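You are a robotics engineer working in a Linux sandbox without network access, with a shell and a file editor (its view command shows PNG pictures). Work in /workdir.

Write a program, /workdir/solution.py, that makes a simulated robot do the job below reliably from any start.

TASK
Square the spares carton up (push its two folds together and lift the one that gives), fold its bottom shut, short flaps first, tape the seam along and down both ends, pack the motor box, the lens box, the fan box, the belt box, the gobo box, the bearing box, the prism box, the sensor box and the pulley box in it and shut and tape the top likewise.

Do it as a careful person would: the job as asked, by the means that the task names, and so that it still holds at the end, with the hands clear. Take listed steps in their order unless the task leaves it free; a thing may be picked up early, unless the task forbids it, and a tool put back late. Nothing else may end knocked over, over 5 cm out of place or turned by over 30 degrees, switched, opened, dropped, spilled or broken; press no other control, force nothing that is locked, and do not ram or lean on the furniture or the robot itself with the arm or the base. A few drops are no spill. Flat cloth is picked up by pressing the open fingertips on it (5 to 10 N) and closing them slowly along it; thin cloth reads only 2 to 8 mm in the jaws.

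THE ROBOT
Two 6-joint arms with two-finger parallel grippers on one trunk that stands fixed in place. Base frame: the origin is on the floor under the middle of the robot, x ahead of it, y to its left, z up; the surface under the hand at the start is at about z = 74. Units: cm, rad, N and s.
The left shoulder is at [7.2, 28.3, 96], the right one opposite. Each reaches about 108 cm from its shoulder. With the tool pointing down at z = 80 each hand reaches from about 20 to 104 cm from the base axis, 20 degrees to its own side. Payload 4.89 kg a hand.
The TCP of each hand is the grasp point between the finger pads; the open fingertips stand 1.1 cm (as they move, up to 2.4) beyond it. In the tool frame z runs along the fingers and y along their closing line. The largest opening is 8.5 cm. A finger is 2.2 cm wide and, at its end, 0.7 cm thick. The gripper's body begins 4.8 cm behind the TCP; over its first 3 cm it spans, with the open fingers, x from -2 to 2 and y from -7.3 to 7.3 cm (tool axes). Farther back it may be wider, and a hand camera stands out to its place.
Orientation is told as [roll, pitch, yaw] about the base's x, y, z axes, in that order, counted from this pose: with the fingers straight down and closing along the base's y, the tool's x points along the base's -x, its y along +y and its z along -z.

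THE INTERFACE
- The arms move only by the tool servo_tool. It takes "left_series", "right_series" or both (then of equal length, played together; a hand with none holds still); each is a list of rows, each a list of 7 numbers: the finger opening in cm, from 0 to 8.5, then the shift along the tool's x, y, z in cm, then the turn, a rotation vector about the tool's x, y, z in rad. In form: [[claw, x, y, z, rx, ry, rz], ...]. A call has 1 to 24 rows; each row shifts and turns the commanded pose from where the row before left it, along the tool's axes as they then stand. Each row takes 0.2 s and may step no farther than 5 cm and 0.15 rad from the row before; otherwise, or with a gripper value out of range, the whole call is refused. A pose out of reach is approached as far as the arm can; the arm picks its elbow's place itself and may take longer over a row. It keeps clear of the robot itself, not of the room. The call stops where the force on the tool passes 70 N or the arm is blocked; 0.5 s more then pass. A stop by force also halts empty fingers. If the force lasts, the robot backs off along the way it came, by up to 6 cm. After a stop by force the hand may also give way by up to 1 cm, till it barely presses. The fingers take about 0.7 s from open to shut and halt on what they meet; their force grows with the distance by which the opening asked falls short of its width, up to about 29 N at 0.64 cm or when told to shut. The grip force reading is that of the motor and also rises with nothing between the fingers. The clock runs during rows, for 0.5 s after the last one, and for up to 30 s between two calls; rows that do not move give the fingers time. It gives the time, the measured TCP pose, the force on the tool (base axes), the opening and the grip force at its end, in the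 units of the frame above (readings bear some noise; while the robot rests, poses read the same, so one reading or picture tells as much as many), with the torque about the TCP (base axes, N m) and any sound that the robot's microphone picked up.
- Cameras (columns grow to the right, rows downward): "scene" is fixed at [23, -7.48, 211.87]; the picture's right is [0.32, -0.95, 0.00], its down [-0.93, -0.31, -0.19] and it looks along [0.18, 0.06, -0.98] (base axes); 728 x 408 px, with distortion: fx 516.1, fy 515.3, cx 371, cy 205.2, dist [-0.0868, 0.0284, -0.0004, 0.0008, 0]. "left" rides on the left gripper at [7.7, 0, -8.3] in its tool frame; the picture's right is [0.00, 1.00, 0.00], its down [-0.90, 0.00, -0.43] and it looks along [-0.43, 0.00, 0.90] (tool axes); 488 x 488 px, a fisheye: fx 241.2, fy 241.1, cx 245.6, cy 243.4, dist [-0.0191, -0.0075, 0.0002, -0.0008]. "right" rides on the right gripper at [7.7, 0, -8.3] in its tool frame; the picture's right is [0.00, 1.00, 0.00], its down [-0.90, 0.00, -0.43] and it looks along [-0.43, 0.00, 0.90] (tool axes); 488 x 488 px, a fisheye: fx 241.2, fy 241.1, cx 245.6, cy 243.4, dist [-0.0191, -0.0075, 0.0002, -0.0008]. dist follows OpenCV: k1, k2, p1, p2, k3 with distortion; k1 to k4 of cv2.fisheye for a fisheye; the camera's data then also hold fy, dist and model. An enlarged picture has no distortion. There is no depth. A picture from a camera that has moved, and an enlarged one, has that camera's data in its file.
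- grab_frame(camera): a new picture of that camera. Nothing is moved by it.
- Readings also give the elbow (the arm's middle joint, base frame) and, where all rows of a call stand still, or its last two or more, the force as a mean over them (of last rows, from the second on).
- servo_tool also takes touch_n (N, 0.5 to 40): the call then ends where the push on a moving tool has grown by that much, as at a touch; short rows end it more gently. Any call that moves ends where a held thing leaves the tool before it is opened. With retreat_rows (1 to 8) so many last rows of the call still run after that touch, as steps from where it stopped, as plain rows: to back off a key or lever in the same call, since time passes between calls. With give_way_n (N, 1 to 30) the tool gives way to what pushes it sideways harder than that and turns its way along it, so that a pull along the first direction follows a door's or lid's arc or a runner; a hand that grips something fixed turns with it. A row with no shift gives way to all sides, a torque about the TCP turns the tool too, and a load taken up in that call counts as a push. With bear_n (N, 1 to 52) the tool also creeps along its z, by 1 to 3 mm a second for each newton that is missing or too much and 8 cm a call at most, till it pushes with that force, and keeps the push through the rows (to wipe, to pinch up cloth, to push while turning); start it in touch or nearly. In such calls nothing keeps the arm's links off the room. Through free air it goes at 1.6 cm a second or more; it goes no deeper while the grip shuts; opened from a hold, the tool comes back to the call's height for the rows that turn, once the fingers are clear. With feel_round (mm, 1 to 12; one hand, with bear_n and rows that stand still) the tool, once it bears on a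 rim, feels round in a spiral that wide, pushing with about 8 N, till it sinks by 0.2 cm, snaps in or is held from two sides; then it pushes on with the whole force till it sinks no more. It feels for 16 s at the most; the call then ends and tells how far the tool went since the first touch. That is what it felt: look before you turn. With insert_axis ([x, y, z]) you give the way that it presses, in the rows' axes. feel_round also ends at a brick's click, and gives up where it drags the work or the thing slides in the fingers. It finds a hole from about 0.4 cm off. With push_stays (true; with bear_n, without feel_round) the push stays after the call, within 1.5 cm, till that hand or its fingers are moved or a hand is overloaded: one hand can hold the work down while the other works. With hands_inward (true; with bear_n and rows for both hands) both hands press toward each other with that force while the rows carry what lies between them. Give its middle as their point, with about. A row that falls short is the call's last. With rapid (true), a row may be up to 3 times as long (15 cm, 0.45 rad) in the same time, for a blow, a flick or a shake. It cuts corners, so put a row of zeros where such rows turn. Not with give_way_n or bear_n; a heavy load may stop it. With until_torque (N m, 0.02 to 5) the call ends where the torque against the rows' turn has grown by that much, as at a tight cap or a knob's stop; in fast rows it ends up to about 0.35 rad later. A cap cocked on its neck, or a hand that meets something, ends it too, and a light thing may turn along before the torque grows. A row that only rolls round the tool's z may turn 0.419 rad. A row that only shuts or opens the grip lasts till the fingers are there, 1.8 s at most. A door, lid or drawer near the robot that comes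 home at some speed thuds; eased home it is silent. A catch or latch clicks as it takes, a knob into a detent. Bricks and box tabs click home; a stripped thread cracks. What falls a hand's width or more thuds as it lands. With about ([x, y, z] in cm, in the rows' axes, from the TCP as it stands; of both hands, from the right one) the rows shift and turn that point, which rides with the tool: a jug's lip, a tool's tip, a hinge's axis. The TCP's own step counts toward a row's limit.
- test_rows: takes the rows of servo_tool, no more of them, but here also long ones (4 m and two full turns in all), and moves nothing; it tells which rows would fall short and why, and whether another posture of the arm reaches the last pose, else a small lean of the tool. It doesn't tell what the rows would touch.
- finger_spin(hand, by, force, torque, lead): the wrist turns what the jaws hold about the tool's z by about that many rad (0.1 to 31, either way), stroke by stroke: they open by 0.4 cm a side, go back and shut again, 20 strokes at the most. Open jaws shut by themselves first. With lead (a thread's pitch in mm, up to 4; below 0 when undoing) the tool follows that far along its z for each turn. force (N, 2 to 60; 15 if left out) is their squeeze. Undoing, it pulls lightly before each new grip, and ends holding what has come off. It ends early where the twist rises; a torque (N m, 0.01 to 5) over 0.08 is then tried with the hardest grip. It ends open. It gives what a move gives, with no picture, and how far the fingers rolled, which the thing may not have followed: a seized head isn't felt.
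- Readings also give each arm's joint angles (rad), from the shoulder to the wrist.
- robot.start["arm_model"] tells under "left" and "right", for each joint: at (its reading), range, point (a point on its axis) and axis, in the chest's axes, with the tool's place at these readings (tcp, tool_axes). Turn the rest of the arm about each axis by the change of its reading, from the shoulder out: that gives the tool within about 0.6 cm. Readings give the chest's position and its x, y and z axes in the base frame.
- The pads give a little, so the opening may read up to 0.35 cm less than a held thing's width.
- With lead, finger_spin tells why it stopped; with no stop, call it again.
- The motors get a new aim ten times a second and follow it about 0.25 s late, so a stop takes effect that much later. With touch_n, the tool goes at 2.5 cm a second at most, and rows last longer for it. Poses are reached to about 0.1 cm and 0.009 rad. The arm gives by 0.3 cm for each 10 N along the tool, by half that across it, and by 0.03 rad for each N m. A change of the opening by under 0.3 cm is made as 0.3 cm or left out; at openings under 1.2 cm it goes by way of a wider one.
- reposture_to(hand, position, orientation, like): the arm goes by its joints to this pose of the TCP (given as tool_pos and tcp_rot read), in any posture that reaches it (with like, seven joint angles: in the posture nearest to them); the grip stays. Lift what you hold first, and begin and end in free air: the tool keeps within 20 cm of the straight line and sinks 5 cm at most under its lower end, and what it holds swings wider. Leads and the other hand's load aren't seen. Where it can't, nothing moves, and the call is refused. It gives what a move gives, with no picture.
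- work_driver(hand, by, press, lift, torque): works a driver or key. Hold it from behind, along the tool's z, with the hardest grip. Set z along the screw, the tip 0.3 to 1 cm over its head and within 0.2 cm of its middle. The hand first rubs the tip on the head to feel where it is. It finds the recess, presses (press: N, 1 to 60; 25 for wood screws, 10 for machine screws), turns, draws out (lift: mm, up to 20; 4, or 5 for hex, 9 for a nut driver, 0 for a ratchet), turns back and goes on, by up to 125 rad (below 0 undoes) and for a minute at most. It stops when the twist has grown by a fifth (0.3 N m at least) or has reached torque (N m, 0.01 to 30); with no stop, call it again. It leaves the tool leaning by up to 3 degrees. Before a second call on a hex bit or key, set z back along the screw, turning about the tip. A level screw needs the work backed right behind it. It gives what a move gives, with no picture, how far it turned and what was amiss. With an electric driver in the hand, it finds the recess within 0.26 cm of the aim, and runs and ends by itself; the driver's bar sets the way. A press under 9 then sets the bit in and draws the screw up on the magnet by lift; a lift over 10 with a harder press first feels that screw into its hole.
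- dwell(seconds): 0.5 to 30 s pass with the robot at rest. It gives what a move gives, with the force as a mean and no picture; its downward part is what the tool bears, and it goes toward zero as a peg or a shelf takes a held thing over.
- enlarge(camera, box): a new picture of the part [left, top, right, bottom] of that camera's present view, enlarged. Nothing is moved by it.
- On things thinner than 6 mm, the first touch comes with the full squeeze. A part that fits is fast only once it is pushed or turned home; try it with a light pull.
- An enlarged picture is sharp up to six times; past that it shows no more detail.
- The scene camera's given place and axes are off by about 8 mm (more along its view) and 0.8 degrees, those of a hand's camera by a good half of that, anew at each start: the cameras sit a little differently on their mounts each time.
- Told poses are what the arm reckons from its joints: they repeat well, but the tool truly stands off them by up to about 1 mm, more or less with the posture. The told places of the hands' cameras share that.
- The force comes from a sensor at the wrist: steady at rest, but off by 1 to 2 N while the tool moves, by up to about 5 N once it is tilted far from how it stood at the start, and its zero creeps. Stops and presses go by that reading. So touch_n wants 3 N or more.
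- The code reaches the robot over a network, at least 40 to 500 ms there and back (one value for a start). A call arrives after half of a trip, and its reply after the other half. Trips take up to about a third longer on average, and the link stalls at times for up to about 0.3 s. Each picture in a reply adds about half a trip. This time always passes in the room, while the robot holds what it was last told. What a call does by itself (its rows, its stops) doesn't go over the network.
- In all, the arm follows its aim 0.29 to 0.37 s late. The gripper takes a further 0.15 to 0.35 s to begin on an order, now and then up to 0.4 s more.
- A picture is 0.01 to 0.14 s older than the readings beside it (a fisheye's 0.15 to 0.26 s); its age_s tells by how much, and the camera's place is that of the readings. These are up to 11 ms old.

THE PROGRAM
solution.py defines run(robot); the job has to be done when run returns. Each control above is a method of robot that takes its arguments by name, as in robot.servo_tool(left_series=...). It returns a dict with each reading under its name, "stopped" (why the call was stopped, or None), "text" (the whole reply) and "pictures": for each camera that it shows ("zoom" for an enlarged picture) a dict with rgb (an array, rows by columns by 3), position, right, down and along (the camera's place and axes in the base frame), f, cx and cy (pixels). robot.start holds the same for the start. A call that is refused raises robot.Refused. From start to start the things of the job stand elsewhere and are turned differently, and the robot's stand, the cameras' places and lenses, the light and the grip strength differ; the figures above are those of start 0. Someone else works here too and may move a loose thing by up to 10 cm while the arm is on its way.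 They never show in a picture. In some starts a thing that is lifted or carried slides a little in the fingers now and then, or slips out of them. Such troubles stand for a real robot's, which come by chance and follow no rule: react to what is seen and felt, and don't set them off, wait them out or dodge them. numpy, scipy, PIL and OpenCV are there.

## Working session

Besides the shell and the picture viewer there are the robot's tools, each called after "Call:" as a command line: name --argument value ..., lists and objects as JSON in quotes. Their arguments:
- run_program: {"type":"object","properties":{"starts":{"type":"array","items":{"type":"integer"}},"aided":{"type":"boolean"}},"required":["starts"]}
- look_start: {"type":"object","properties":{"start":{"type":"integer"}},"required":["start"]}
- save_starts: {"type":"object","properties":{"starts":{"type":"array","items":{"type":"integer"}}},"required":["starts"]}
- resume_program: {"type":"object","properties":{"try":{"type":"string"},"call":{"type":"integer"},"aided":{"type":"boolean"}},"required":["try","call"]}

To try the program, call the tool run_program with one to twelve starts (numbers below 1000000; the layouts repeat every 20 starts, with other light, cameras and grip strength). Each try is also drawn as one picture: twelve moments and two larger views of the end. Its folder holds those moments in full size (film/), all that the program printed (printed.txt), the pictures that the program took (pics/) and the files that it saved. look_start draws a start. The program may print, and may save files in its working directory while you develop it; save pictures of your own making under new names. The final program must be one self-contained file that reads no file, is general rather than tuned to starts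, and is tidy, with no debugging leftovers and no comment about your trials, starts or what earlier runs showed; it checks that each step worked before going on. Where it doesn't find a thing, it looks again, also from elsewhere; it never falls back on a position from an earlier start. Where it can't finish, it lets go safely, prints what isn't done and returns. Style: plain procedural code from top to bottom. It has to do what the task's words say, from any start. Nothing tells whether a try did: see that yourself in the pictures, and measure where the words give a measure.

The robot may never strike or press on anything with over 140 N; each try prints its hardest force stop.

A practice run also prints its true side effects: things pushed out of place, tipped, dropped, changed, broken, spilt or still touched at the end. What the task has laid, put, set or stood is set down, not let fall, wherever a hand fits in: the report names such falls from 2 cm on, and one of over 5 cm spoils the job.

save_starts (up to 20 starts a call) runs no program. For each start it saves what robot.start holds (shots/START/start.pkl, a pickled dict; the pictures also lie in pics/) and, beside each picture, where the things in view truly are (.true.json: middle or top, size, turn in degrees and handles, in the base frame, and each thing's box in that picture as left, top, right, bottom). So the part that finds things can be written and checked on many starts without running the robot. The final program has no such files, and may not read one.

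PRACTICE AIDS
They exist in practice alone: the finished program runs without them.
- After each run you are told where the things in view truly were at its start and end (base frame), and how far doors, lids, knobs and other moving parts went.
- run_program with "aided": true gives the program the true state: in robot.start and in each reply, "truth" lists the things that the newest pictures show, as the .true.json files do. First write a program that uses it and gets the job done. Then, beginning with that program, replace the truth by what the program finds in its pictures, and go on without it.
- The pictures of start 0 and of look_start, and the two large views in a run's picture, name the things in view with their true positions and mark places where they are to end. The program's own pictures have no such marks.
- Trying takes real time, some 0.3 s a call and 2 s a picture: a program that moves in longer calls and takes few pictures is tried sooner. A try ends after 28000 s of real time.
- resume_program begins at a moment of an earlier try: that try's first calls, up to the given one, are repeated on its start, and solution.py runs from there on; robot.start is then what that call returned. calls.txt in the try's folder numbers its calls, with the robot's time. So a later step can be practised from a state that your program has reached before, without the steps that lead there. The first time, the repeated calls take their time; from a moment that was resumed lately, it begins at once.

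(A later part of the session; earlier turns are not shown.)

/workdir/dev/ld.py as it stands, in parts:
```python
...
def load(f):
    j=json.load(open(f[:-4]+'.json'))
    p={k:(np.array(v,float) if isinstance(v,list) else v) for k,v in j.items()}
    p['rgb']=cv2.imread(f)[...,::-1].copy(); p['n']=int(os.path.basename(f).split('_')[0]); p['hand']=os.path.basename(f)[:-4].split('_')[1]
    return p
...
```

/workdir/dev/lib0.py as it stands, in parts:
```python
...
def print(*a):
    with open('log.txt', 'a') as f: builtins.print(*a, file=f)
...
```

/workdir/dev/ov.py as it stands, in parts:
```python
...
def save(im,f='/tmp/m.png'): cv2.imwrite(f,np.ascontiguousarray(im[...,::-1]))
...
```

Call:
run_program --starts '[304,305,306,307,308,309,310,311,312,317,300,301]'

```text
start 304: the program ran to its end; ended at 1357 s after 735 calls; force stops 0; side effects: none; picture: runs/103_start304/film.png
truly, at the start (base frame, cm): spares carton middle [47.3, -12.9, 74.2], turned -54.0 degrees; motor box middle [64.8, 5.4, 75.8], turned 167.0 degrees; spares carton inside top [44.0, -15.4, 81.8], turned -54.0 degrees; lens box middle [59.9, 19.5, 75.6], turned 146.0 degrees; fan box middle [78.7, 20.0, 75.2], turned 9.0 degrees; belt box middle [69.6, -3.3, 75.1], turned -30.0 degrees; gobo box middle [55.3, 6.9, 75.0], turned -56.0 degrees; bearing box middle [54.5, 35.9, 75.4], turned -169.0 degrees; prism box middle [37.5, 11.8, 75.5], turned 49.0 degrees; sensor box middle [68.3, 22.5, 75.0], turned 178.0 degrees; pulley box middle [44.0, 19.6, 75.3], turned 67.0 degrees; spares carton back top flap middle [63.2, -19.8, 75.1], turned to 0.0 degrees (shut 90.0, open 0.0); spares carton back wall middle [56.2, -25.0, 75.1], turned to 178.0 degrees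 (shut 90.0, open 0.0); spares carton right top flap middle [65.0, -22.9, 74.4], turned to -0.0 degrees (shut 90.0, open 0.0); spares carton back bottom flap middle [49.3, -30.1, 75.1], turned to 0.0 degrees (shut 90.0, open 0.0); spares carton front top flap middle [54.3, -7.8, 74.2], turned to 0.0 degrees (shut 90.0, open 0.0)
truly, at the end (base frame, cm): spares carton middle [56.4, -10.8, 79.0], turned -56.0 degrees; spares carton right top flap middle [54.2, -21.4, 83.4], turned to 90.0 degrees (shut 90.0, open 0.0); spares carton left top flap middle [46.1, -9.1, 83.4], turned to 90.0 degrees (shut 90.0, open 0.0); spares carton left wall middle [43.8, -6.0, 79.0], turned to 88.2 degrees (shut 90.0, open 0.0); spares carton right wall middle [56.4, -24.5, 79.0], turned to 88.2 degrees (shut 90.0, open 0.0); spares carton back top flap middle [47.1, -17.6, 83.8], turned to 90.3 degrees (shut 90.0, open 0.0); spares carton front top flap middle [53.2, -12.9, 83.8], turned to 90.3 degrees (shut 90.0, open 0.0); red tape gun middle [62.0, -42.6, 76.9], turned -11.0 degrees; spares carton back wall middle [43.9, -19.8, 79.0], turned to 91.8 degrees (shut 90.0, open 0.0)
truly, parts that move: spares carton back top flap turns from 90 (shut) to 0 (open) degrees: 0 at the start, 0 to 90.4 on the way, 90.3 at the end; spares carton back wall turns from 90 (shut) to 0 (open) degrees: 178 at the start, 70.7 to 178 on the way, 91.8 at the end; spares carton right top flap turns from 90 (shut) to 0 (open) degrees: -0 at the start, -0 to 91.3 on the way, 90 at the end; spares carton back bottom flap turns from 90 (shut) to 0 (open) degrees: 0 at the start, 0 to 90.3 on the way, 90 at the end; spares carton front top flap turns from 90 (shut) to 0 (open) degrees: 0 at the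 start, 0 to 90.3 on the way, 90.3 at the end; spares carton left top flap turns from 90 (shut) to 0 (open) degrees: 0 at the start, 0 to 91.7 on the way, 90 at the end; spares carton left wall turns from 90 (shut) to 0 (open) degrees: 2 at the start, 2 to 109.3 on the way, 88.2 at the end; spares carton left bottom flap turns from 90 (shut) to 0 (open) degrees: 0 at the start, 0 to 92.1 on the way, 89.7 at the end
The carton is packed, and taped at the bottom and the top.

start 305: the program ran to its end; ended at 1476 s after 776 calls; force stops 0; side effects: none; picture: runs/103_start305/film.png
truly, at the start (base frame, cm): motor box middle [59.2, 10.5, 75.8], turned 4.0 degrees; spares carton inside top [44.8, -35.6, 81.8], turned 9.0 degrees; lens box middle [49.5, 6.8, 75.6], turned -4.0 degrees; fan box middle [66.0, -7.9, 75.2], turned -18.0 degrees; belt box middle [53.0, -8.9, 75.1], turned -25.0 degrees; gobo box middle [71.1, 2.8, 75.0], turned -24.0 degrees; bearing box middle [67.1, 13.3, 75.4], turned -52.0 degrees; prism box middle [41.0, 10.9, 75.5], turned 15.0 degrees; sensor box middle [43.2, -7.3, 75.0], turned -155.0 degrees; pulley box middle [48.8, 17.4, 75.3], turned -62.0 degrees; spares carton front bottom flap middle [45.5, -40.0, 74.2], turned to 0.0 degrees (shut 90.0, open 0.0); spares carton back bottom flap middle [60.4, -37.6, 75.1], turned to 0.0 degrees (shut 90.0, open 0.0); spares carton left bottom flap middle [42.0, -40.2, 74.8], turned to 0.0 degrees (shut 90.0, open 0.0); red tape gun middle [53.0, -66.6, 76.9], turned -2.0 degrees; spares carton back wall middle [59.0, -29.1, 75.1], turned to 178.0 degrees (shut 90.0, open 0.0); spares carton left wall middle [40.7, -32.0, 74.8], turned to 2.0 degrees (shut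 90.0, open 0.0)
truly, at the end (base frame, cm): spares carton middle [56.4, -10.6, 79.0], turned -56.0 degrees; spares carton right top flap middle [54.2, -21.2, 83.4], turned to 90.0 degrees (shut 90.0, open 0.0); spares carton left top flap middle [46.1, -8.8, 83.4], turned to 90.0 degrees (shut 90.0, open 0.0); spares carton right wall middle [56.4, -24.3, 79.0], turned to 88.4 degrees (shut 90.0, open 0.0); spares carton left wall middle [43.9, -5.7, 79.0], turned to 88.4 degrees (shut 90.0, open 0.0); spares carton back top flap middle [47.1, -17.3, 83.8], turned to 90.3 degrees (shut 90.0, open 0.0); spares carton front top flap middle [53.3, -12.7, 83.8], turned to 90.3 degrees (shut 90.0, open 0.0); spares carton back wall middle [43.9, -19.5, 79.0], turned to 91.6 degrees (shut 90.0, open 0.0); carton leaflet middle [87.5, -31.2, 87.3], turned -82.0 degrees; red tape gun middle [53.0, -66.6, 76.9], turned -1.0 degrees
truly, parts that move: spares carton front bottom flap turns from 90 (shut) to 0 (open) degrees: 0 at the start, 0 to 90.4 on the way, 90 at the end; spares carton back bottom flap turns from 90 (shut) to 0 (open) degrees: 0 at the start, 0 to 90.3 on the way, 90 at the end; spares carton left bottom flap turns from 90 (shut) to 0 (open) degrees: 0 at the start, 0 to 93.1 on the way, 89.7 at the end; spares carton back wall turns from 90 (shut) to 0 (open) degrees: 178 at the start, 69.4 to 178 on the way, 91.6 at the end; spares carton left wall turns from 90 (shut) to 0 (open) degrees: 2 at the start, 2 to 110.6 on the way, 88.4 at the end; spares carton back top flap turns from 90 (shut) to 0 (open) degrees: 0 at the start, 0 to 90.4 on the way, 90.3 at the end; spares carton front top flap turns from 90 (shut) to 0 (open) degrees: 0 at the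 start, 0 to 90.3 on the way, 90.3 at the end; spares carton left top flap turns from 90 (shut) to 0 (open) degrees: 0 at the start, 0 to 91.7 on the way, 90 at the end
The carton is packed, and taped at the bottom and the top.

start 306: the program ran to its end; ended at 1835 s after 1149 calls; force stops 0; side effects: none; picture: runs/103_start306/film.png
truly, at the start (base frame, cm): spares carton middle [53.3, -23.9, 74.2], turned -100.0 degrees; motor box middle [69.0, 19.9, 75.8], turned 62.0 degrees; spares carton inside top [49.1, -23.1, 81.8], turned -100.0 degrees; lens box middle [71.2, -7.1, 75.6], turned -11.0 degrees; fan box middle [37.2, 12.9, 75.2], turned -106.0 degrees; belt box middle [47.3, -5.1, 75.1], turned -113.0 degrees; gobo box middle [42.8, 5.1, 75.0], turned -110.0 degrees; bearing box middle [51.2, 11.5, 75.4], turned -1.0 degrees; prism box middle [73.2, 5.0, 75.5], turned -143.0 degrees; sensor box middle [62.7, 9.2, 75.0], turned -107.0 degrees; pulley box middle [55.3, -6.6, 75.3], turned -88.0 degrees; spares carton back wall middle [50.6, -38.6, 75.1], turned to 178.0 degrees (shut 90.0, open 0.0); spares carton left wall middle [53.9, -20.4, 74.8], turned to 2.0 degrees (shut 90.0, open 0.0); spares carton front top flap middle [61.7, -25.4, 74.2], turned to 0.0 degrees (shut 90.0, open 0.0); spares carton left top flap middle [62.0, -21.9, 74.8], turned to 0.0 degrees (shut 90.0, open 0.0); spares carton back top flap middle [59.1, -40.2, 75.1], turned to 0.0 degrees (shut 90.0, open 0.0)
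truly, at the end (base frame, cm): spares carton middle [56.5, -10.6, 79.0], turned -56.0 degrees; spares carton right top flap middle [54.3, -21.2, 83.4], turned to 90.0 degrees (shut 90.0, open 0.0); spares carton left top flap middle [46.2, -8.9, 83.4], turned to 90.0 degrees (shut 90.0, open 0.0); spares carton right wall middle [56.5, -24.3, 79.0], turned to 88.1 degrees (shut 90.0, open 0.0); spares carton left wall middle [44.0, -5.8, 79.0], turned to 88.1 degrees (shut 90.0, open 0.0); spares carton back top flap middle [47.2, -17.4, 83.8], turned to 90.3 degrees (shut 90.0, open 0.0); spares carton front top flap middle [53.3, -12.7, 83.8], turned to 90.3 degrees (shut 90.0, open 0.0); spares carton back wall middle [44.0, -19.6, 79.0], turned to 91.9 degrees (shut 90.0, open 0.0); carton leaflet middle [89.1, -31.6, 87.3], turned -85.0 degrees; red tape gun middle [63.3, -65.8, 76.9], turned 18.0 degrees
truly, parts that move: spares carton back wall turns from 90 (shut) to 0 (open) degrees: 178 at the start, 71.2 to 178 on the way, 91.9 at the end; spares carton left wall turns from 90 (shut) to 0 (open) degrees: 2 at the start, 2 to 108.8 on the way, 88.1 at the end; spares carton front top flap turns from 90 (shut) to 0 (open) degrees: 0 at the start, 0 to 90.3 on the way, 90.3 at the end; spares carton left top flap turns from 90 (shut) to 0 (open) degrees: 0 at the start, 0 to 91.2 on the way, 90 at the end; spares carton back top flap turns from 90 (shut) to 0 (open) degrees: 0 at the start, 0 to 90.4 on the way, 90.3 at the end; spares carton left bottom flap turns from 90 (shut) to 0 (open) degrees: 0 at the start, 0 to 91.7 on the way, 89.7 at the end; spares carton front bottom flap turns from 90 (shut) to 0 (open) degrees: 0 at the start, 0 to 90.4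 on the way, 90 at the end; spares carton back bottom flap turns from 90 (shut) to 0 (open) degrees: 0 at the start, 0 to 90.3 on the way, 90 at the end
The carton is packed, and taped at the bottom and the top.

start 307: the program ran to its end; ended at 1201 s after 732 calls; force stops 0; side effects: none; picture: runs/103_start307/film.png
truly, at the start (base frame, cm): spares carton middle [40.5, -7.0, 74.2], turned -79.0 degrees; motor box middle [50.4, 11.2, 75.8], turned 31.0 degrees; spares carton inside top [36.4, -7.8, 81.8], turned -79.0 degrees; lens box middle [59.6, 32.7, 75.6], turned 45.0 degrees; fan box middle [33.6, 31.2, 75.2], turned -156.0 degrees; belt box middle [62.7, 2.6, 75.1], turned 71.0 degrees; gobo box middle [67.2, 21.8, 75.0], turned 51.0 degrees; bearing box middle [29.7, 16.8, 75.4], turned -19.0 degrees; prism box middle [36.6, 14.3, 75.5], turned 58.0 degrees; sensor box middle [48.2, 21.6, 75.0], turned 116.0 degrees; pulley box middle [51.8, 28.3, 75.3], turned 40.0 degrees; carton leaflet middle [81.7, -8.0, 87.3], turned -86.0 degrees; spares carton front top flap middle [49.0, -5.4, 74.2], turned to 0.0 degrees (shut 90.0, open 0.0); spares carton back top flap middle [51.8, -20.1, 75.1], turned to 0.0 degrees (shut 90.0, open 0.0); spares carton left top flap middle [48.0, -2.0, 74.8], turned to 0.0 degrees (shut 90.0, open 0.0); spares carton back wall middle [43.3, -21.7, 75.1], turned to 178.0 degrees (shut 90.0, open 0.0)
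truly, at the end (base frame, cm): spares carton middle [56.4, -6.0, 79.0], turned -56.0 degrees; spares carton right top flap middle [54.2, -16.7, 83.4], turned to 90.0 degrees (shut 90.0, open 0.0); spares carton left top flap middle [46.2, -4.4, 83.4], turned to 90.0 degrees (shut 90.0, open 0.0); spares carton right wall middle [56.4, -19.8, 79.0], turned to 87.6 degrees (shut 90.0, open 0.0); spares carton left wall middle [43.9, -1.3, 79.0], turned to 87.6 degrees (shut 90.0, open 0.0); spares carton back top flap middle [47.2, -13.0, 83.8], turned to 90.3 degrees (shut 90.0, open 0.0); spares carton front top flap middle [53.2, -8.1, 83.8], turned to 90.3 degrees (shut 90.0, open 0.0); red tape gun middle [49.5, -43.4, 76.9], turned 27.0 degrees; spares carton back wall middle [44.0, -15.1, 79.0], turned to 92.4 degrees (shut 90.0, open 0.0); carton leaflet middle [81.7, -8.0, 87.3], turned -86.0 degrees
truly, parts that move: spares carton front top flap turns from 90 (shut) to 0 (open) degrees: 0 at the start, 0 to 90.3 on the way, 90.3 at the end; spares carton back top flap turns from 90 (shut) to 0 (open) degrees: 0 at the start, 0 to 90.4 on the way, 90.3 at the end; spares carton left top flap turns from 90 (shut) to 0 (open) degrees: 0 at the start, 0 to 91 on the way, 90 at the end; spares carton back wall turns from 90 (shut) to 0 (open) degrees: 178 at the start, 70.5 to 178 on the way, 92.4 at the end; spares carton left wall turns from 90 (shut) to 0 (open) degrees: 2 at the start, 2 to 109.5 on the way, 87.6 at the end; spares carton right top flap turns from 90 (shut) to 0 (open) degrees: -0 at the start, -0 to 90.7 on the way, 90 at the end; spares carton right wall turns from 90 (shut) to 0 (open) degrees: 2 at the start, 2 to 109.5 on the way,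 87.6 at the end; spares carton left bottom flap turns from 90 (shut) to 0 (open) degrees: 0 at the start, 0 to 92.2 on the way, 89.7 at the end
The carton is packed, and taped at the bottom and the top.

start 308: the program ran to its end; ended at 1416 s after 816 calls; force stops 0; side effects: none; picture: runs/103_start308/film.png
truly, at the start (base frame, cm): spares carton middle [56.0, -12.6, 74.2], turned -56.0 degrees; motor box middle [53.6, 5.3, 75.8], turned 22.0 degrees; spares carton inside top [52.5, -14.9, 81.8], turned -56.0 degrees; lens box middle [57.5, 33.3, 75.6], turned 26.0 degrees; fan box middle [54.9, 18.3, 75.2], turned 149.0 degrees; belt box middle [72.6, 11.2, 75.1], turned -65.0 degrees; gobo box middle [78.3, 0.4, 75.0], turned 72.0 degrees; bearing box middle [46.5, 9.0, 75.4], turned 140.0 degrees; prism box middle [62.6, 6.3, 75.5], turned -172.0 degrees; sensor box middle [73.2, 24.6, 75.0], turned -26.0 degrees; pulley box middle [47.0, 16.2, 75.3], turned 175.0 degrees; spares carton back bottom flap middle [57.2, -29.8, 75.1], turned to 0.0 degrees (shut 90.0, open 0.0); spares carton back wall middle [64.4, -25.0, 75.1], turned to 178.0 degrees (shut 90.0, open 0.0); spares carton back top flap middle [71.5, -20.2, 75.1], turned to 0.0 degrees (shut 90.0, open 0.0); spares carton front bottom flap middle [48.8, -17.4, 74.2], turned to 0.0 degrees (shut 90.0, open 0.0); spares carton left bottom flap middle [47.2, -14.3, 74.8], turned to 0.0 degrees (shut 90.0, open 0.0)
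truly, at the end (base frame, cm): spares carton middle [56.4, -10.5, 79.0], turned -56.0 degrees; spares carton right top flap middle [54.2, -21.2, 83.4], turned to 90.0 degrees (shut 90.0, open 0.0); spares carton left top flap middle [46.3, -8.8, 83.4], turned to 90.0 degrees (shut 90.0, open 0.0); spares carton right wall middle [56.5, -24.3, 79.0], turned to 87.4 degrees (shut 90.0, open 0.0); spares carton left wall middle [44.0, -5.7, 79.0], turned to 87.4 degrees (shut 90.0, open 0.0); spares carton back top flap middle [47.2, -17.4, 83.8], turned to 90.3 degrees (shut 90.0, open 0.0); spares carton front top flap middle [53.3, -12.6, 83.8], turned to 90.3 degrees (shut 90.0, open 0.0); spares carton back wall middle [44.1, -19.6, 79.0], turned to 92.6 degrees (shut 90.0, open 0.0); red tape gun middle [65.0, -54.7, 76.9], turned 14.0 degrees
truly, parts that move: spares carton back bottom flap turns from 90 (shut) to 0 (open) degrees: 0 at the start, -1.1 to 90.3 on the way, 90 at the end; spares carton back wall turns from 90 (shut) to 0 (open) degrees: 178 at the start, 69.6 to 178 on the way, 92.6 at the end; spares carton back top flap turns from 90 (shut) to 0 (open) degrees: 0 at the start, 0 to 90.4 on the way, 90.3 at the end; spares carton front bottom flap turns from 90 (shut) to 0 (open) degrees: 0 at the start, 0 to 90.4 on the way, 90 at the end; spares carton left bottom flap turns from 90 (shut) to 0 (open) degrees: 0 at the start, 0 to 92.1 on the way, 89.7 at the end; spares carton left top flap turns from 90 (shut) to 0 (open) degrees: 0 at the start, 0 to 91.2 on the way, 90 at the end; spares carton left wall turns from 90 (shut) to 0 (open) degrees: 2 at the start, 2 to 110.4 on the way, 87.4 at the end; spares carton front top flap turns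 from 90 (shut) to 0 (open) degrees: 0 at the start, 0 to 90.3 on the way, 90.3 at the end
The carton is packed, and taped at the bottom and the top.

start 309: the program ran to its end; ended at 1281 s after 810 calls; force stops 0; side effects: none; picture: runs/103_start309/film.png
truly, at the start (base frame, cm): spares carton middle [51.0, -14.5, 74.2], turned -90.0 degrees; motor box middle [60.5, 3.3, 75.8], turned -61.0 degrees; spares carton inside top [46.8, -14.5, 81.8], turned -90.0 degrees; lens box middle [73.2, 3.4, 75.6], turned 12.0 degrees; fan box middle [70.1, -8.0, 75.2], turned 78.0 degrees; belt box middle [44.0, 7.1, 75.1], turned -100.0 degrees; gobo box middle [52.9, 26.8, 75.0], turned -88.0 degrees; bearing box middle [43.1, 12.5, 75.4], turned 3.0 degrees; prism box middle [54.5, 13.0, 75.5], turned 84.0 degrees; sensor box middle [71.1, 22.5, 75.0], turned 161.0 degrees; pulley box middle [50.8, -0.3, 75.3], turned 55.0 degrees; spares carton back top flap middle [59.6, -29.5, 75.1], turned to 0.0 degrees (shut 90.0, open 0.0); spares carton back wall middle [51.0, -29.5, 75.1], turned to 178.0 degrees (shut 90.0, open 0.0); spares carton back bottom flap middle [42.4, -29.5, 75.1], turned to 0.0 degrees (shut 90.0, open 0.0); red tape gun middle [54.9, -51.8, 76.9], turned 5.0 degrees; spares carton front top flap middle [59.6, -14.5, 74.2], turned to 0.0 degrees (shut 90.0, open 0.0)
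truly, at the end (base frame, cm): spares carton middle [56.4, -10.5, 79.0], turned -55.0 degrees; spares carton right top flap middle [54.4, -21.2, 83.4], turned to 89.9 degrees (shut 90.0, open 0.0); spares carton left top flap middle [46.0, -9.0, 83.4], turned to 89.9 degrees (shut 90.0, open 0.0); spares carton right wall middle [56.6, -24.2, 79.0], turned to 88.7 degrees (shut 90.0, open 0.0); spares carton left wall middle [43.7, -5.9, 79.0], turned to 88.7 degrees (shut 90.0, open 0.0); spares carton back top flap middle [47.1, -17.4, 83.8], turned to 90.2 degrees (shut 90.0, open 0.0); spares carton front top flap middle [53.2, -12.7, 83.8], turned to 90.2 degrees (shut 90.0, open 0.0); spares carton back wall middle [44.0, -19.6, 79.0], turned to 91.3 degrees (shut 90.0, open 0.0); red tape gun middle [54.8, -51.4, 76.9], turned 6.0 degrees; carton leaflet middle [93.9, -20.0, 87.3], turned -90.0 degrees
truly, parts that move: spares carton back top flap turns from 90 (shut) to 0 (open) degrees: 0 at the start, 0 to 90.4 on the way, 90.2 at the end; spares carton back wall turns from 90 (shut) to 0 (open) degrees: 178 at the start, 69.3 to 178 on the way, 91.3 at the end; spares carton back bottom flap turns from 90 (shut) to 0 (open) degrees: 0 at the start, -0.2 to 90.3 on the way, 90 at the end; spares carton front top flap turns from 90 (shut) to 0 (open) degrees: 0 at the start, 0 to 90.2 on the way, 90.2 at the end; spares carton left top flap turns from 90 (shut) to 0 (open) degrees: 0 at the start, 0 to 91 on the way, 89.9 at the end; spares carton left wall turns from 90 (shut) to 0 (open) degrees: 2 at the start, 2 to 110.7 on the way, 88.7 at the end; spares carton left bottom flap turns from 90 (shut) to 0 (open) degrees: 0 at the start, 0 to 91.9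 on the way, 89.7 at the end; spares carton front bottom flap turns from 90 (shut) to 0 (open) degrees: 0 at the start, 0 to 90.4 on the way, 90 at the end
The carton is packed, and taped at the bottom and the top.

start 310: the program ran to its end; ended at 1195 s after 753 calls; force stops 0; side effects: none; picture: runs/103_start310/film.png
truly, at the start (base frame, cm): spares carton middle [54.9, -19.9, 74.2], turned -104.0 degrees; motor box middle [41.2, -1.5, 75.8], turned -105.0 degrees; spares carton inside top [50.8, -18.9, 81.8], turned -104.0 degrees; lens box middle [56.5, 5.6, 75.6], turned -43.0 degrees; fan box middle [50.0, -2.8, 75.2], turned 107.0 degrees; belt box middle [38.0, 8.0, 75.1], turned -134.0 degrees; gobo box middle [64.3, 4.9, 75.0], turned 73.0 degrees; bearing box middle [38.5, 19.1, 75.4], turned 85.0 degrees; prism box middle [48.6, 16.5, 75.5], turned -125.0 degrees; sensor box middle [47.9, 24.6, 75.0], turned 70.0 degrees; pulley box middle [61.6, 21.0, 75.3], turned -163.0 degrees; spares carton back wall middle [51.3, -34.4, 75.1], turned to 178.0 degrees (shut 90.0, open 0.0); spares carton back top flap middle [59.7, -36.5, 75.1], turned to 0.0 degrees (shut 90.0, open 0.0); spares carton back bottom flap middle [42.9, -32.4, 75.1], turned to 0.0 degrees (shut 90.0, open 0.0); spares carton left wall middle [55.7, -16.5, 74.8], turned to 2.0 degrees (shut 90.0, open 0.0); spares carton front top flap middle [63.3, -21.9, 74.2], turned to 0.0 degrees (shut 90.0, open 0.0)
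truly, at the end (base frame, cm): spares carton middle [56.5, -10.6, 79.0], turned -55.0 degrees; spares carton right top flap middle [54.4, -21.3, 83.4], turned to 90.0 degrees (shut 90.0, open 0.0); spares carton left top flap middle [46.2, -9.0, 83.4], turned to 90.0 degrees (shut 90.0, open 0.0); spares carton right wall middle [56.7, -24.3, 79.0], turned to 88.3 degrees (shut 90.0, open 0.0); spares carton left wall middle [44.0, -5.9, 79.0], turned to 88.3 degrees (shut 90.0, open 0.0); spares carton back top flap middle [47.3, -17.5, 83.8], turned to 90.3 degrees (shut 90.0, open 0.0); spares carton front top flap middle [53.4, -12.8, 83.8], turned to 90.3 degrees (shut 90.0, open 0.0); spares carton back wall middle [44.1, -19.6, 79.0], turned to 91.7 degrees (shut 90.0, open 0.0); carton leaflet middle [80.7, -21.0, 87.3], turned -94.0 degrees; red tape gun middle [52.6, -56.0, 76.9], turned 18.0 degrees
truly, parts that move: spares carton back wall turns from 90 (shut) to 0 (open) degrees: 178 at the start, 70.8 to 178 on the way, 91.7 at the end; spares carton back top flap turns from 90 (shut) to 0 (open) degrees: 0 at the start, 0 to 90.3 on the way, 90.3 at the end; spares carton back bottom flap turns from 90 (shut) to 0 (open) degrees: 0 at the start, 0 to 90.3 on the way, 90 at the end; spares carton left wall turns from 90 (shut) to 0 (open) degrees: 2 at the start, 2 to 109.2 on the way, 88.3 at the end; spares carton front top flap turns from 90 (shut) to 0 (open) degrees: 0 at the start, 0 to 90.3 on the way, 90.3 at the end; spares carton left bottom flap turns from 90 (shut) to 0 (open) degrees: 0 at the start, 0 to 92.6 on the way, 89.7 at the end; spares carton left top flap turns from 90 (shut) to 0 (open) degrees: 0 at the start, 0 to 90.4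 on the way, 90 at the end; spares carton front bottom flap turns from 90 (shut) to 0 (open) degrees: 0 at the start, 0 to 90.5 on the way, 90 at the end
The carton is packed, and taped at the bottom and the top.

start 311: the program ran to its end; ended at 1308 s after 769 calls; force stops 0; side effects: none; picture: runs/103_start311/film.png
truly, at the start (base frame, cm): spares carton middle [40.1, -27.4, 74.2], turned -56.0 degrees; motor box middle [36.1, -5.7, 75.8], turned -121.0 degrees; spares carton inside top [36.5, -29.7, 81.8], turned -56.0 degrees; lens box middle [65.3, -6.7, 75.6], turned 130.0 degrees; fan box middle [56.4, 1.8, 75.2], turned 169.0 degrees; belt box middle [66.7, 5.2, 75.1], turned 162.0 degrees; gobo box middle [37.3, 15.5, 75.0], turned -40.0 degrees; bearing box middle [46.9, 16.2, 75.4], turned 150.0 degrees; prism box middle [55.8, -17.0, 75.5], turned -173.0 degrees; sensor box middle [50.3, -5.2, 75.0], turned -117.0 degrees; pulley box middle [35.5, 5.4, 75.3], turned 162.0 degrees; spares carton back bottom flap middle [41.2, -44.6, 75.1], turned to 0.0 degrees (shut 90.0, open 0.0); spares carton back wall middle [48.4, -39.8, 75.1], turned to 178.0 degrees (shut 90.0, open 0.0); spares carton back top flap middle [55.5, -35.1, 75.1], turned to 0.0 degrees (shut 90.0, open 0.0); spares carton front bottom flap middle [32.9, -32.1, 74.2], turned to 0.0 degrees (shut 90.0, open 0.0); spares carton left bottom flap middle [31.2, -29.0, 74.8], turned to 0.0 degrees (shut 90.0, open 0.0)
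truly, at the end (base frame, cm): spares carton middle [56.4, -10.7, 79.0], turned -56.0 degrees; spares carton right top flap middle [54.2, -21.4, 83.4], turned to 90.0 degrees (shut 90.0, open 0.0); spares carton left top flap middle [46.2, -9.0, 83.4], turned to 90.0 degrees (shut 90.0, open 0.0); spares carton right wall middle [56.4, -24.5, 79.0], turned to 87.8 degrees (shut 90.0, open 0.0); spares carton left wall middle [43.9, -6.0, 79.0], turned to 87.8 degrees (shut 90.0, open 0.0); spares carton back top flap middle [47.1, -17.6, 83.8], turned to 90.3 degrees (shut 90.0, open 0.0); spares carton front top flap middle [53.2, -12.8, 83.8], turned to 90.3 degrees (shut 90.0, open 0.0); spares carton back wall middle [44.0, -19.7, 79.0], turned to 92.2 degrees (shut 90.0, open 0.0); carton leaflet middle [85.6, -23.7, 87.3], turned -96.0 degrees; red tape gun middle [59.3, -63.2, 76.9], turned 27.0 degrees
truly, parts that move: spares carton back bottom flap turns from 90 (shut) to 0 (open) degrees: 0 at the start, -0.2 to 90.3 on the way, 90 at the end; spares carton back wall turns from 90 (shut) to 0 (open) degrees: 178 at the start, 70.2 to 178 on the way, 92.2 at the end; spares carton back top flap turns from 90 (shut) to 0 (open) degrees: 0 at the start, 0 to 90.4 on the way, 90.3 at the end; spares carton front bottom flap turns from 90 (shut) to 0 (open) degrees: 0 at the start, 0 to 90.4 on the way, 90 at the end; spares carton left bottom flap turns from 90 (shut) to 0 (open) degrees: 0 at the start, 0 to 92.9 on the way, 89.7 at the end; spares carton left top flap turns from 90 (shut) to 0 (open) degrees: 0 at the start, 0 to 91.2 on the way, 90 at the end; spares carton front top flap turns from 90 (shut) to 0 (open) degrees: 0 at the start, 0 to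 90.3 on the way, 90.3 at the end; spares carton left wall turns from 90 (shut) to 0 (open) degrees: 2 at the start, 2 to 109.8 on the way, 87.8 at the end
The carton is packed, and taped at the bottom and the top.

start 312: the program ran to its end; ended at 1698 s after 819 calls; force stops 0; side effects: none; picture: runs/103_start312/film.png
truly, at the start (base frame, cm): spares carton middle [46.0, -19.5, 74.2], turned -90.0 degrees; motor box middle [73.1, 5.6, 75.8], turned 128.0 degrees; spares carton inside top [41.8, -19.5, 81.8], turned -90.0 degrees; lens box middle [52.8, -1.6, 75.6], turned -79.0 degrees; fan box middle [47.3, 10.0, 75.2], turned 33.0 degrees; belt box middle [65.6, 8.5, 75.1], turned -13.0 degrees; gobo box middle [58.6, 6.6, 75.0], turned -166.0 degrees; bearing box middle [73.2, 19.5, 75.4], turned -28.0 degrees; prism box middle [57.6, 20.1, 75.5], turned 23.0 degrees; sensor box middle [39.0, 3.4, 75.0], turned -43.0 degrees; pulley box middle [37.6, -3.7, 75.3], turned 112.0 degrees; spares carton back top flap middle [54.6, -34.5, 75.1], turned to 0.0 degrees (shut 90.0, open 0.0); spares carton back wall middle [46.0, -34.5, 75.1], turned to 178.0 degrees (shut 90.0, open 0.0); red tape gun middle [51.9, -54.2, 76.9], turned 30.0 degrees; spares carton back bottom flap middle [37.4, -34.5, 75.1], turned to 0.0 degrees (shut 90.0, open 0.0); spares carton front top flap middle [54.6, -19.5, 74.2], turned to 0.0 degrees (shut 90.0, open 0.0)
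truly, at the end (base frame, cm): spares carton middle [56.6, -10.5, 79.0], turned -56.0 degrees; spares carton right top flap middle [54.4, -21.1, 83.4], turned to 90.0 degrees (shut 90.0, open 0.0); spares carton left top flap middle [46.3, -8.8, 83.4], turned to 90.0 degrees (shut 90.0, open 0.0); spares carton right wall middle [56.6, -24.2, 79.0], turned to 88.2 degrees (shut 90.0, open 0.0); spares carton left wall middle [44.1, -5.7, 79.0], turned to 88.2 degrees (shut 90.0, open 0.0); spares carton back top flap middle [47.3, -17.3, 83.8], turned to 90.3 degrees (shut 90.0, open 0.0); spares carton front top flap middle [53.4, -12.6, 83.8], turned to 90.3 degrees (shut 90.0, open 0.0); spares carton back wall middle [44.1, -19.5, 79.0], turned to 91.8 degrees (shut 90.0, open 0.0); red tape gun middle [51.7, -54.1, 76.9], turned 31.0 degrees; carton leaflet middle [85.2, -23.9, 87.3], turned -91.0 degrees
truly, parts that move: spares carton back top flap turns from 90 (shut) to 0 (open) degrees: 0 at the start, 0 to 90.4 on the way, 90.3 at the end; spares carton back wall turns from 90 (shut) to 0 (open) degrees: 178 at the start, 70.8 to 178 on the way, 91.8 at the end; spares carton back bottom flap turns from 90 (shut) to 0 (open) degrees: 0 at the start, 0 to 90.3 on the way, 90 at the end; spares carton front top flap turns from 90 (shut) to 0 (open) degrees: 0 at the start, 0 to 90.3 on the way, 90.3 at the end; spares carton left top flap turns from 90 (shut) to 0 (open) degrees: 0 at the start, 0 to 91 on the way, 90 at the end; spares carton left wall turns from 90 (shut) to 0 (open) degrees: 2 at the start, 2 to 109.2 on the way, 88.2 at the end; spares carton left bottom flap turns from 90 (shut) to 0 (open) degrees: 0 at the start, 0 to 92.3 on the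 way, 89.7 at the end; spares carton front bottom flap turns from 90 (shut) to 0 (open) degrees: 0 at the start, 0 to 90.4 on the way, 90 at the end
The carton is packed, and taped at the bottom and the top.

start 317: the program ran to its end; ended at 1191 s after 653 calls; force stops 0; side effects: none; picture: runs/103_start317/film.png
truly, at the start (base frame, cm): spares carton middle [62.7, -4.8, 74.2], turned -123.0 degrees; motor box middle [44.4, 33.8, 75.8], turned 97.0 degrees; spares carton inside top [59.2, -2.4, 81.8], turned -123.0 degrees; lens box middle [67.8, 21.7, 75.6], turned 57.0 degrees; fan box middle [78.0, 23.1, 75.2], turned -109.0 degrees; belt box middle [57.1, 19.3, 75.1], turned -165.0 degrees; gobo box middle [57.3, 31.3, 75.0], turned -112.0 degrees; bearing box middle [72.8, 13.1, 75.4], turned -105.0 degrees; prism box middle [79.5, 29.7, 75.5], turned 1.0 degrees; sensor box middle [67.7, 33.1, 75.0], turned 119.0 degrees; pulley box middle [48.6, 21.1, 75.3], turned -118.0 degrees; spares carton back wall middle [54.5, -17.3, 75.1], turned to 178.0 degrees (shut 90.0, open 0.0); spares carton back bottom flap middle [47.3, -12.5, 75.1], turned to 0.0 degrees (shut 90.0, open 0.0); spares carton front bottom flap middle [55.5, 0.0, 74.2], turned to 0.0 degrees (shut 90.0, open 0.0); spares carton left wall middle [64.6, -1.8, 74.8], turned to 2.0 degrees (shut 90.0, open 0.0); spares carton right wall middle [52.5, -20.2, 74.4], turned to 2.0 degrees (shut 90.0, open 0.0)
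truly, at the end (base frame, cm): spares carton middle [56.4, -10.5, 79.0], turned -56.0 degrees; spares carton right top flap middle [54.2, -21.3, 83.4], turned to 90.0 degrees (shut 90.0, open 0.0); spares carton left top flap middle [46.2, -8.9, 83.4], turned to 90.0 degrees (shut 90.0, open 0.0); spares carton right wall middle [56.5, -24.4, 79.0], turned to 87.5 degrees (shut 90.0, open 0.0); spares carton left wall middle [44.0, -5.8, 79.0], turned to 87.5 degrees (shut 90.0, open 0.0); spares carton back top flap middle [47.2, -17.5, 83.8], turned to 90.3 degrees (shut 90.0, open 0.0); spares carton front top flap middle [53.2, -12.7, 83.8], turned to 90.3 degrees (shut 90.0, open 0.0); red tape gun middle [54.4, -46.8, 76.9], turned 7.0 degrees; spares carton back wall middle [44.0, -19.6, 79.0], turned to 92.5 degrees (shut 90.0, open 0.0)
truly, parts that move: spares carton back wall turns from 90 (shut) to 0 (open) degrees: 178 at the start, 70.8 to 178 on the way, 92.5 at the end; spares carton back bottom flap turns from 90 (shut) to 0 (open) degrees: 0 at the start, 0 to 90.3 on the way, 90 at the end; spares carton front bottom flap turns from 90 (shut) to 0 (open) degrees: 0 at the start, 0 to 90.4 on the way, 90 at the end; spares carton left wall turns from 90 (shut) to 0 (open) degrees: 2 at the start, 2 to 109.2 on the way, 87.5 at the end; spares carton right wall turns from 90 (shut) to 0 (open) degrees: 2 at the start, 2 to 109.2 on the way, 87.5 at the end; spares carton left bottom flap turns from 90 (shut) to 0 (open) degrees: 0 at the start, 0 to 93.3 on the way, 89.7 at the end; spares carton right top flap turns from 90 (shut) to 0 (open) degrees: -0 at the start, -0 to 91 on the way, 90 at the end; spares carton back top flap turns from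 90 (shut) to 0 (open) degrees: 0 at the start, 0 to 90.4 on the way, 90.3 at the end
The carton is packed, and taped at the bottom and the top.

start 300: the program ran to its end; ended at 1135 s after 732 calls; force stops 0; side effects: none; picture: runs/103_start300/film.png
truly, at the start (base frame, cm): spares carton middle [46.0, -9.5, 74.2], turned -90.0 degrees; motor box middle [63.1, 11.8, 75.8], turned 100.0 degrees; spares carton inside top [41.8, -9.5, 81.8], turned -90.0 degrees; lens box middle [52.2, 30.8, 75.6], turned 163.0 degrees; fan box middle [35.6, 8.6, 75.2], turned 58.0 degrees; belt box middle [70.4, 11.7, 75.1], turned 138.0 degrees; gobo box middle [49.8, 12.4, 75.0], turned -85.0 degrees; bearing box middle [64.1, -5.2, 75.4], turned -148.0 degrees; prism box middle [38.6, 20.4, 75.5], turned 104.0 degrees; sensor box middle [62.1, 26.1, 75.0], turned 176.0 degrees; pulley box middle [48.8, 21.8, 75.3], turned -110.0 degrees; spares carton back top flap middle [54.6, -24.5, 75.1], turned to 0.0 degrees (shut 90.0, open 0.0); carton leaflet middle [88.9, -15.0, 87.3], turned -90.0 degrees; red tape gun middle [49.9, -46.8, 76.9], turned 5.0 degrees; spares carton back wall middle [46.0, -24.5, 75.1], turned to 178.0 degrees (shut 90.0, open 0.0); spares carton left top flap middle [54.2, -6.0, 74.8], turned to 0.0 degrees (shut 90.0, open 0.0)
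truly, at the end (base frame, cm): spares carton middle [56.3, -10.6, 79.0], turned -56.0 degrees; spares carton right top flap middle [54.2, -21.2, 83.4], turned to 90.0 degrees (shut 90.0, open 0.0); spares carton left top flap middle [46.0, -8.9, 83.4], turned to 90.0 degrees (shut 90.0, open 0.0); spares carton right wall middle [56.4, -24.3, 79.0], turned to 88.4 degrees (shut 90.0, open 0.0); spares carton left wall middle [43.8, -5.8, 79.0], turned to 88.4 degrees (shut 90.0, open 0.0); spares carton back top flap middle [47.0, -17.4, 83.8], turned to 90.3 degrees (shut 90.0, open 0.0); spares carton front top flap middle [53.2, -12.7, 83.8], turned to 90.3 degrees (shut 90.0, open 0.0); red tape gun middle [49.9, -46.7, 76.9], turned 7.0 degrees; spares carton back wall middle [43.8, -19.5, 79.0], turned to 91.6 degrees (shut 90.0, open 0.0); carton leaflet middle [88.9, -15.0, 87.3], turned -90.0 degrees
truly, parts that move: spares carton back top flap turns from 90 (shut) to 0 (open) degrees: 0 at the start, 0 to 90.4 on the way, 90.3 at the end; spares carton back wall turns from 90 (shut) to 0 (open) degrees: 178 at the start, 70.4 to 178 on the way, 91.6 at the end; spares carton left top flap turns from 90 (shut) to 0 (open) degrees: 0 at the start, 0 to 91.3 on the way, 90 at the end; spares carton front top flap turns from 90 (shut) to 0 (open) degrees: 0 at the start, 0 to 90.3 on the way, 90.3 at the end; spares carton left wall turns from 90 (shut) to 0 (open) degrees: 2 at the start, 2 to 109.6 on the way, 88.4 at the end; spares carton left bottom flap turns from 90 (shut) to 0 (open) degrees: 0 at the start, 0 to 92.1 on the way, 89.7 at the end; spares carton right top flap turns from 90 (shut) to 0 (open) degrees: -0 at the start, -0 to 90.5 on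 the way, 90 at the end; spares carton right wall turns from 90 (shut) to 0 (open) degrees: 2 at the start, 2 to 90 on the way, 88.4 at the end
The carton is packed, and taped at the bottom and the top.

start 301: the program ran to its end; ended at 1484 s after 808 calls; force stops 0; side effects: none; picture: runs/103_start301/film.png
truly, at the start (base frame, cm): spares carton middle [33.5, -19.1, 74.2], turned -72.0 degrees; motor box middle [63.7, 5.4, 75.8], turned 55.0 degrees; spares carton inside top [29.5, -20.4, 81.8], turned -72.0 degrees; lens box middle [42.8, 3.0, 75.6], turned -18.0 degrees; fan box middle [60.6, 13.6, 75.2], turned 136.0 degrees; belt box middle [36.9, 10.7, 75.1], turned 36.0 degrees; gobo box middle [57.6, -7.7, 75.0], turned -5.0 degrees; bearing box middle [49.2, 9.8, 75.4], turned -174.0 degrees; prism box middle [49.7, 19.6, 75.5], turned 31.0 degrees; sensor box middle [52.4, -19.4, 75.0], turned 177.0 degrees; pulley box middle [47.1, -4.0, 75.3], turned -54.0 degrees; spares carton back top flap middle [46.4, -30.7, 75.1], turned to 0.0 degrees (shut 90.0, open 0.0); spares carton back wall middle [38.2, -33.4, 75.1], turned to 178.0 degrees (shut 90.0, open 0.0); spares carton back bottom flap middle [30.0, -36.1, 75.1], turned to 0.0 degrees (shut 90.0, open 0.0); red tape gun middle [44.4, -62.5, 76.9], turned -15.0 degrees; spares carton left top flap middle [40.3, -13.2, 74.8], turned to 0.0 degrees (shut 90.0, open 0.0)
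truly, at the end (base frame, cm): spares carton middle [56.4, -10.4, 79.0], turned -55.0 degrees; spares carton right top flap middle [54.4, -21.2, 83.4], turned to 89.8 degrees (shut 90.0, open 0.0); spares carton left top flap middle [46.2, -8.9, 83.4], turned to 89.8 degrees (shut 90.0, open 0.0); spares carton right wall middle [56.6, -24.3, 79.0], turned to 87.5 degrees (shut 90.0, open 0.0); spares carton left wall middle [43.9, -5.9, 79.0], turned to 87.5 degrees (shut 90.0, open 0.0); spares carton back top flap middle [47.3, -17.5, 83.8], turned to 90.2 degrees (shut 90.0, open 0.0); spares carton front top flap middle [53.3, -12.6, 83.8], turned to 90.1 degrees (shut 90.0, open 0.0); carton leaflet middle [78.9, -30.7, 87.3], turned -84.0 degrees; spares carton back wall middle [44.1, -19.7, 79.0], turned to 92.5 degrees (shut 90.0, open 0.0); red tape gun middle [44.0, -62.2, 76.9], turned -14.0 degrees
truly, parts that move: spares carton back top flap turns from 90 (shut) to 0 (open) degrees: 0 at the start, 0 to 90.4 on the way, 90.2 at the end; spares carton back wall turns from 90 (shut) to 0 (open) degrees: 178 at the start, 69.7 to 178 on the way, 92.5 at the end; spares carton back bottom flap turns from 90 (shut) to 0 (open) degrees: 0 at the start, -0.1 to 90.3 on the way, 90 at the end; spares carton left top flap turns from 90 (shut) to 0 (open) degrees: 0 at the start, 0 to 91 on the way, 89.8 at the end; spares carton front top flap turns from 90 (shut) to 0 (open) degrees: 0 at the start, 0 to 90.1 on the way, 90.1 at the end; spares carton left wall turns from 90 (shut) to 0 (open) degrees: 2 at the start, 2 to 110.3 on the way, 87.5 at the end; spares carton right top flap turns from 90 (shut) to 0 (open) degrees: -0 at the start, -0 to 90.7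 on the way, 89.8 at the end; spares carton right wall turns from 90 (shut) to 0 (open) degrees: 2 at the start, 2 to 89.5 on the way, 87.5 at the end
The carton is packed, and taped at the bottom and the top.
```

```bash
cd /workdir/dev; cat ends.py; python3 ends.py 103; for d in /workdir/runs/103_start*; do echo $(basename $d) $(grep reposture $d/calls.txt | awk '{print $1}'); done
```

```text
import sys,glob
from PIL import Image, ImageDraw
ds=sorted(glob.glob('/workdir/runs/%s_start*'%sys.argv[1]))
ims=[]
for d in ds:
    f=sorted(glob.glob(d+'/film/*.png'))[-1]
    im=Image.open(f).convert('RGB'); ImageDraw.Draw(im).text((4,4),d.split('_')[-1],fill=(255,255,0)); ims.append(im)
print(ims[0].size)
w,h=ims[0].size; s=480/w; w,h=480,int(h*s); c=3
W=Image.new('RGB',(w*c,h*((len(ims)+c-1)//c)))
for k,i in enumerate(ims): W.paste(i.resize((w,h),Image.LANCZOS),((k%c)*w,(k//c)*h))
W.save('/tmp/m.png')
(640, 400)
103_start300 203 298 610 707
103_start301 274 365 688 783
103_start304 191 284 614 710
103_start305 267 360 659 751
103_start306 290 385 447 542 603 697 1028 1124
103_start307 191 284 614 707
103_start308 206 301 681 777
103_start309 272 370 688 785
103_start310 236 332 635 728
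103_start311 231 322 652 744
103_start312 260 352 700 794
103_start317 142 235 534 628
```

View /tmp/m.png

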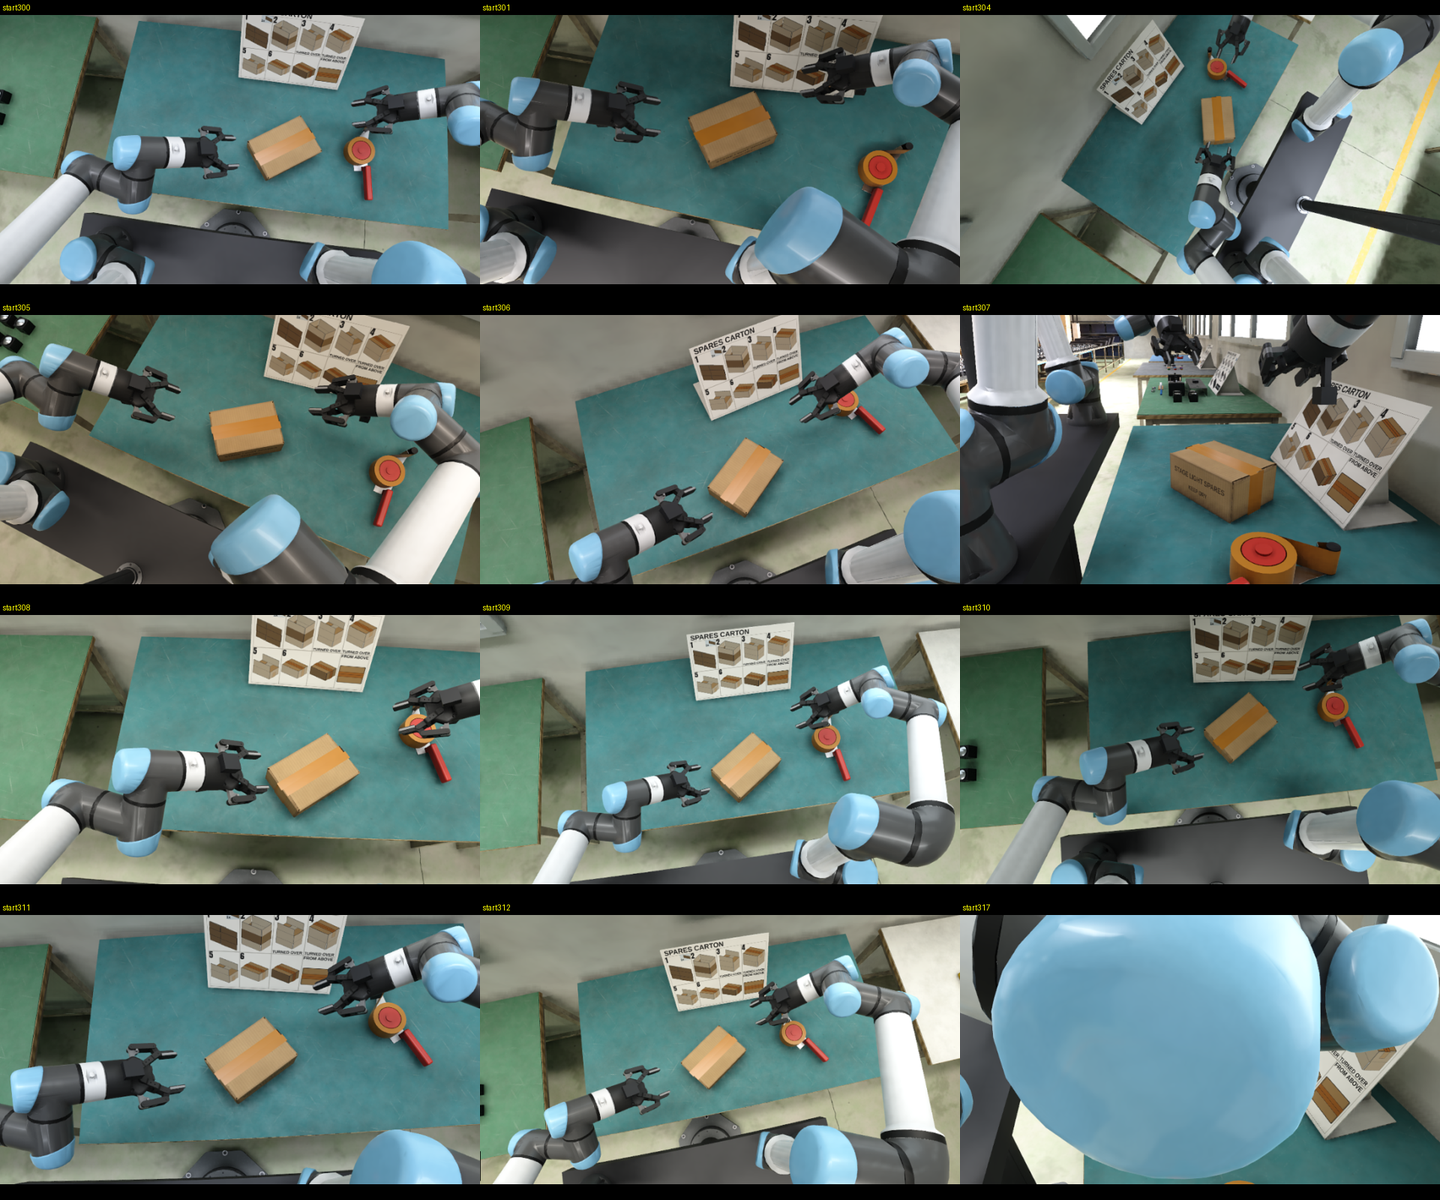

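```bash
cd /workdir/dev; cat > tapes.py <<'E'
# montage of the is_taped views (last for the bottom, last for the top) of each try in a run
import sys,glob,json,os,numpy as np
from PIL import Image, ImageDraw
rows=[]
for d in sorted(glob.glob('/workdir/runs/%s_start*'%sys.argv[1])):
    fs=sorted(glob.glob(d+'/pics/*_left.png'),key=lambda f:int(os.path.basename(f).split('_')[0])); pairs=[]
    for f in fs:
        n=int(os.path.basename(f).split('_')[0]); g=d+'/pics/%03d_right.png'%(n+1)
        j=json.load(open(f[:-4]+'.json'))
        if os.path.exists(g) and n>60 and j['position'][2]<103 and j['along'][2]>-0.8 and j['along'][1]<-0.2: pairs.append((f,g,j['position'][2]))
    lo=min(p[2] for p in pairs); bottom=[p for p in pairs if p[2]>lo+4]; top=[p for p in pairs if p[2]<=lo+4]
    print(d[-8:],[os.path.basename(p[0])[:4] for p in bottom],[os.path.basename(p[0])[:4] for p in top])
    rows.append((d[-3:],bottom[-1][:2]+top[-1][:2]))
w,h=200,200; W=Image.new('RGB',(w*8,h*((len(rows)+1)//2)))
for k,(n,fs) in enumerate(rows):
    for i,f in enumerate(fs):
        im=Image.open(f).convert('RGB').crop((130,20,400,290)).resize((w,h),Image.LANCZOS).point(lambda v:int(255*(v/255)**0.75)); ImageDraw.Draw(im).text((3,3),n+' '+('bottom L','bottom R','top L','top R')[i],fill=(255,255,0)); W.paste(im,(((k%2)*4+i)*w,(k//2)*h))
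W.save('/tmp/m.png')
E
python3 tapes.py 103
```

```text
start300 ['379_'] ['789_']
start301 ['439_'] ['871_']
start304 ['354_'] ['796_']
start305 ['434_'] ['839_']
start306 ['457_', '619_', '779_'] ['1215']
start307 ['350_'] ['790_']
start308 ['370_'] ['878_']
start309 ['440_'] ['869_']
start310 ['399_'] ['810_']
start311 ['392_'] ['829_']
start312 ['426_'] ['883_']
start317 ['299_'] ['710_']
```

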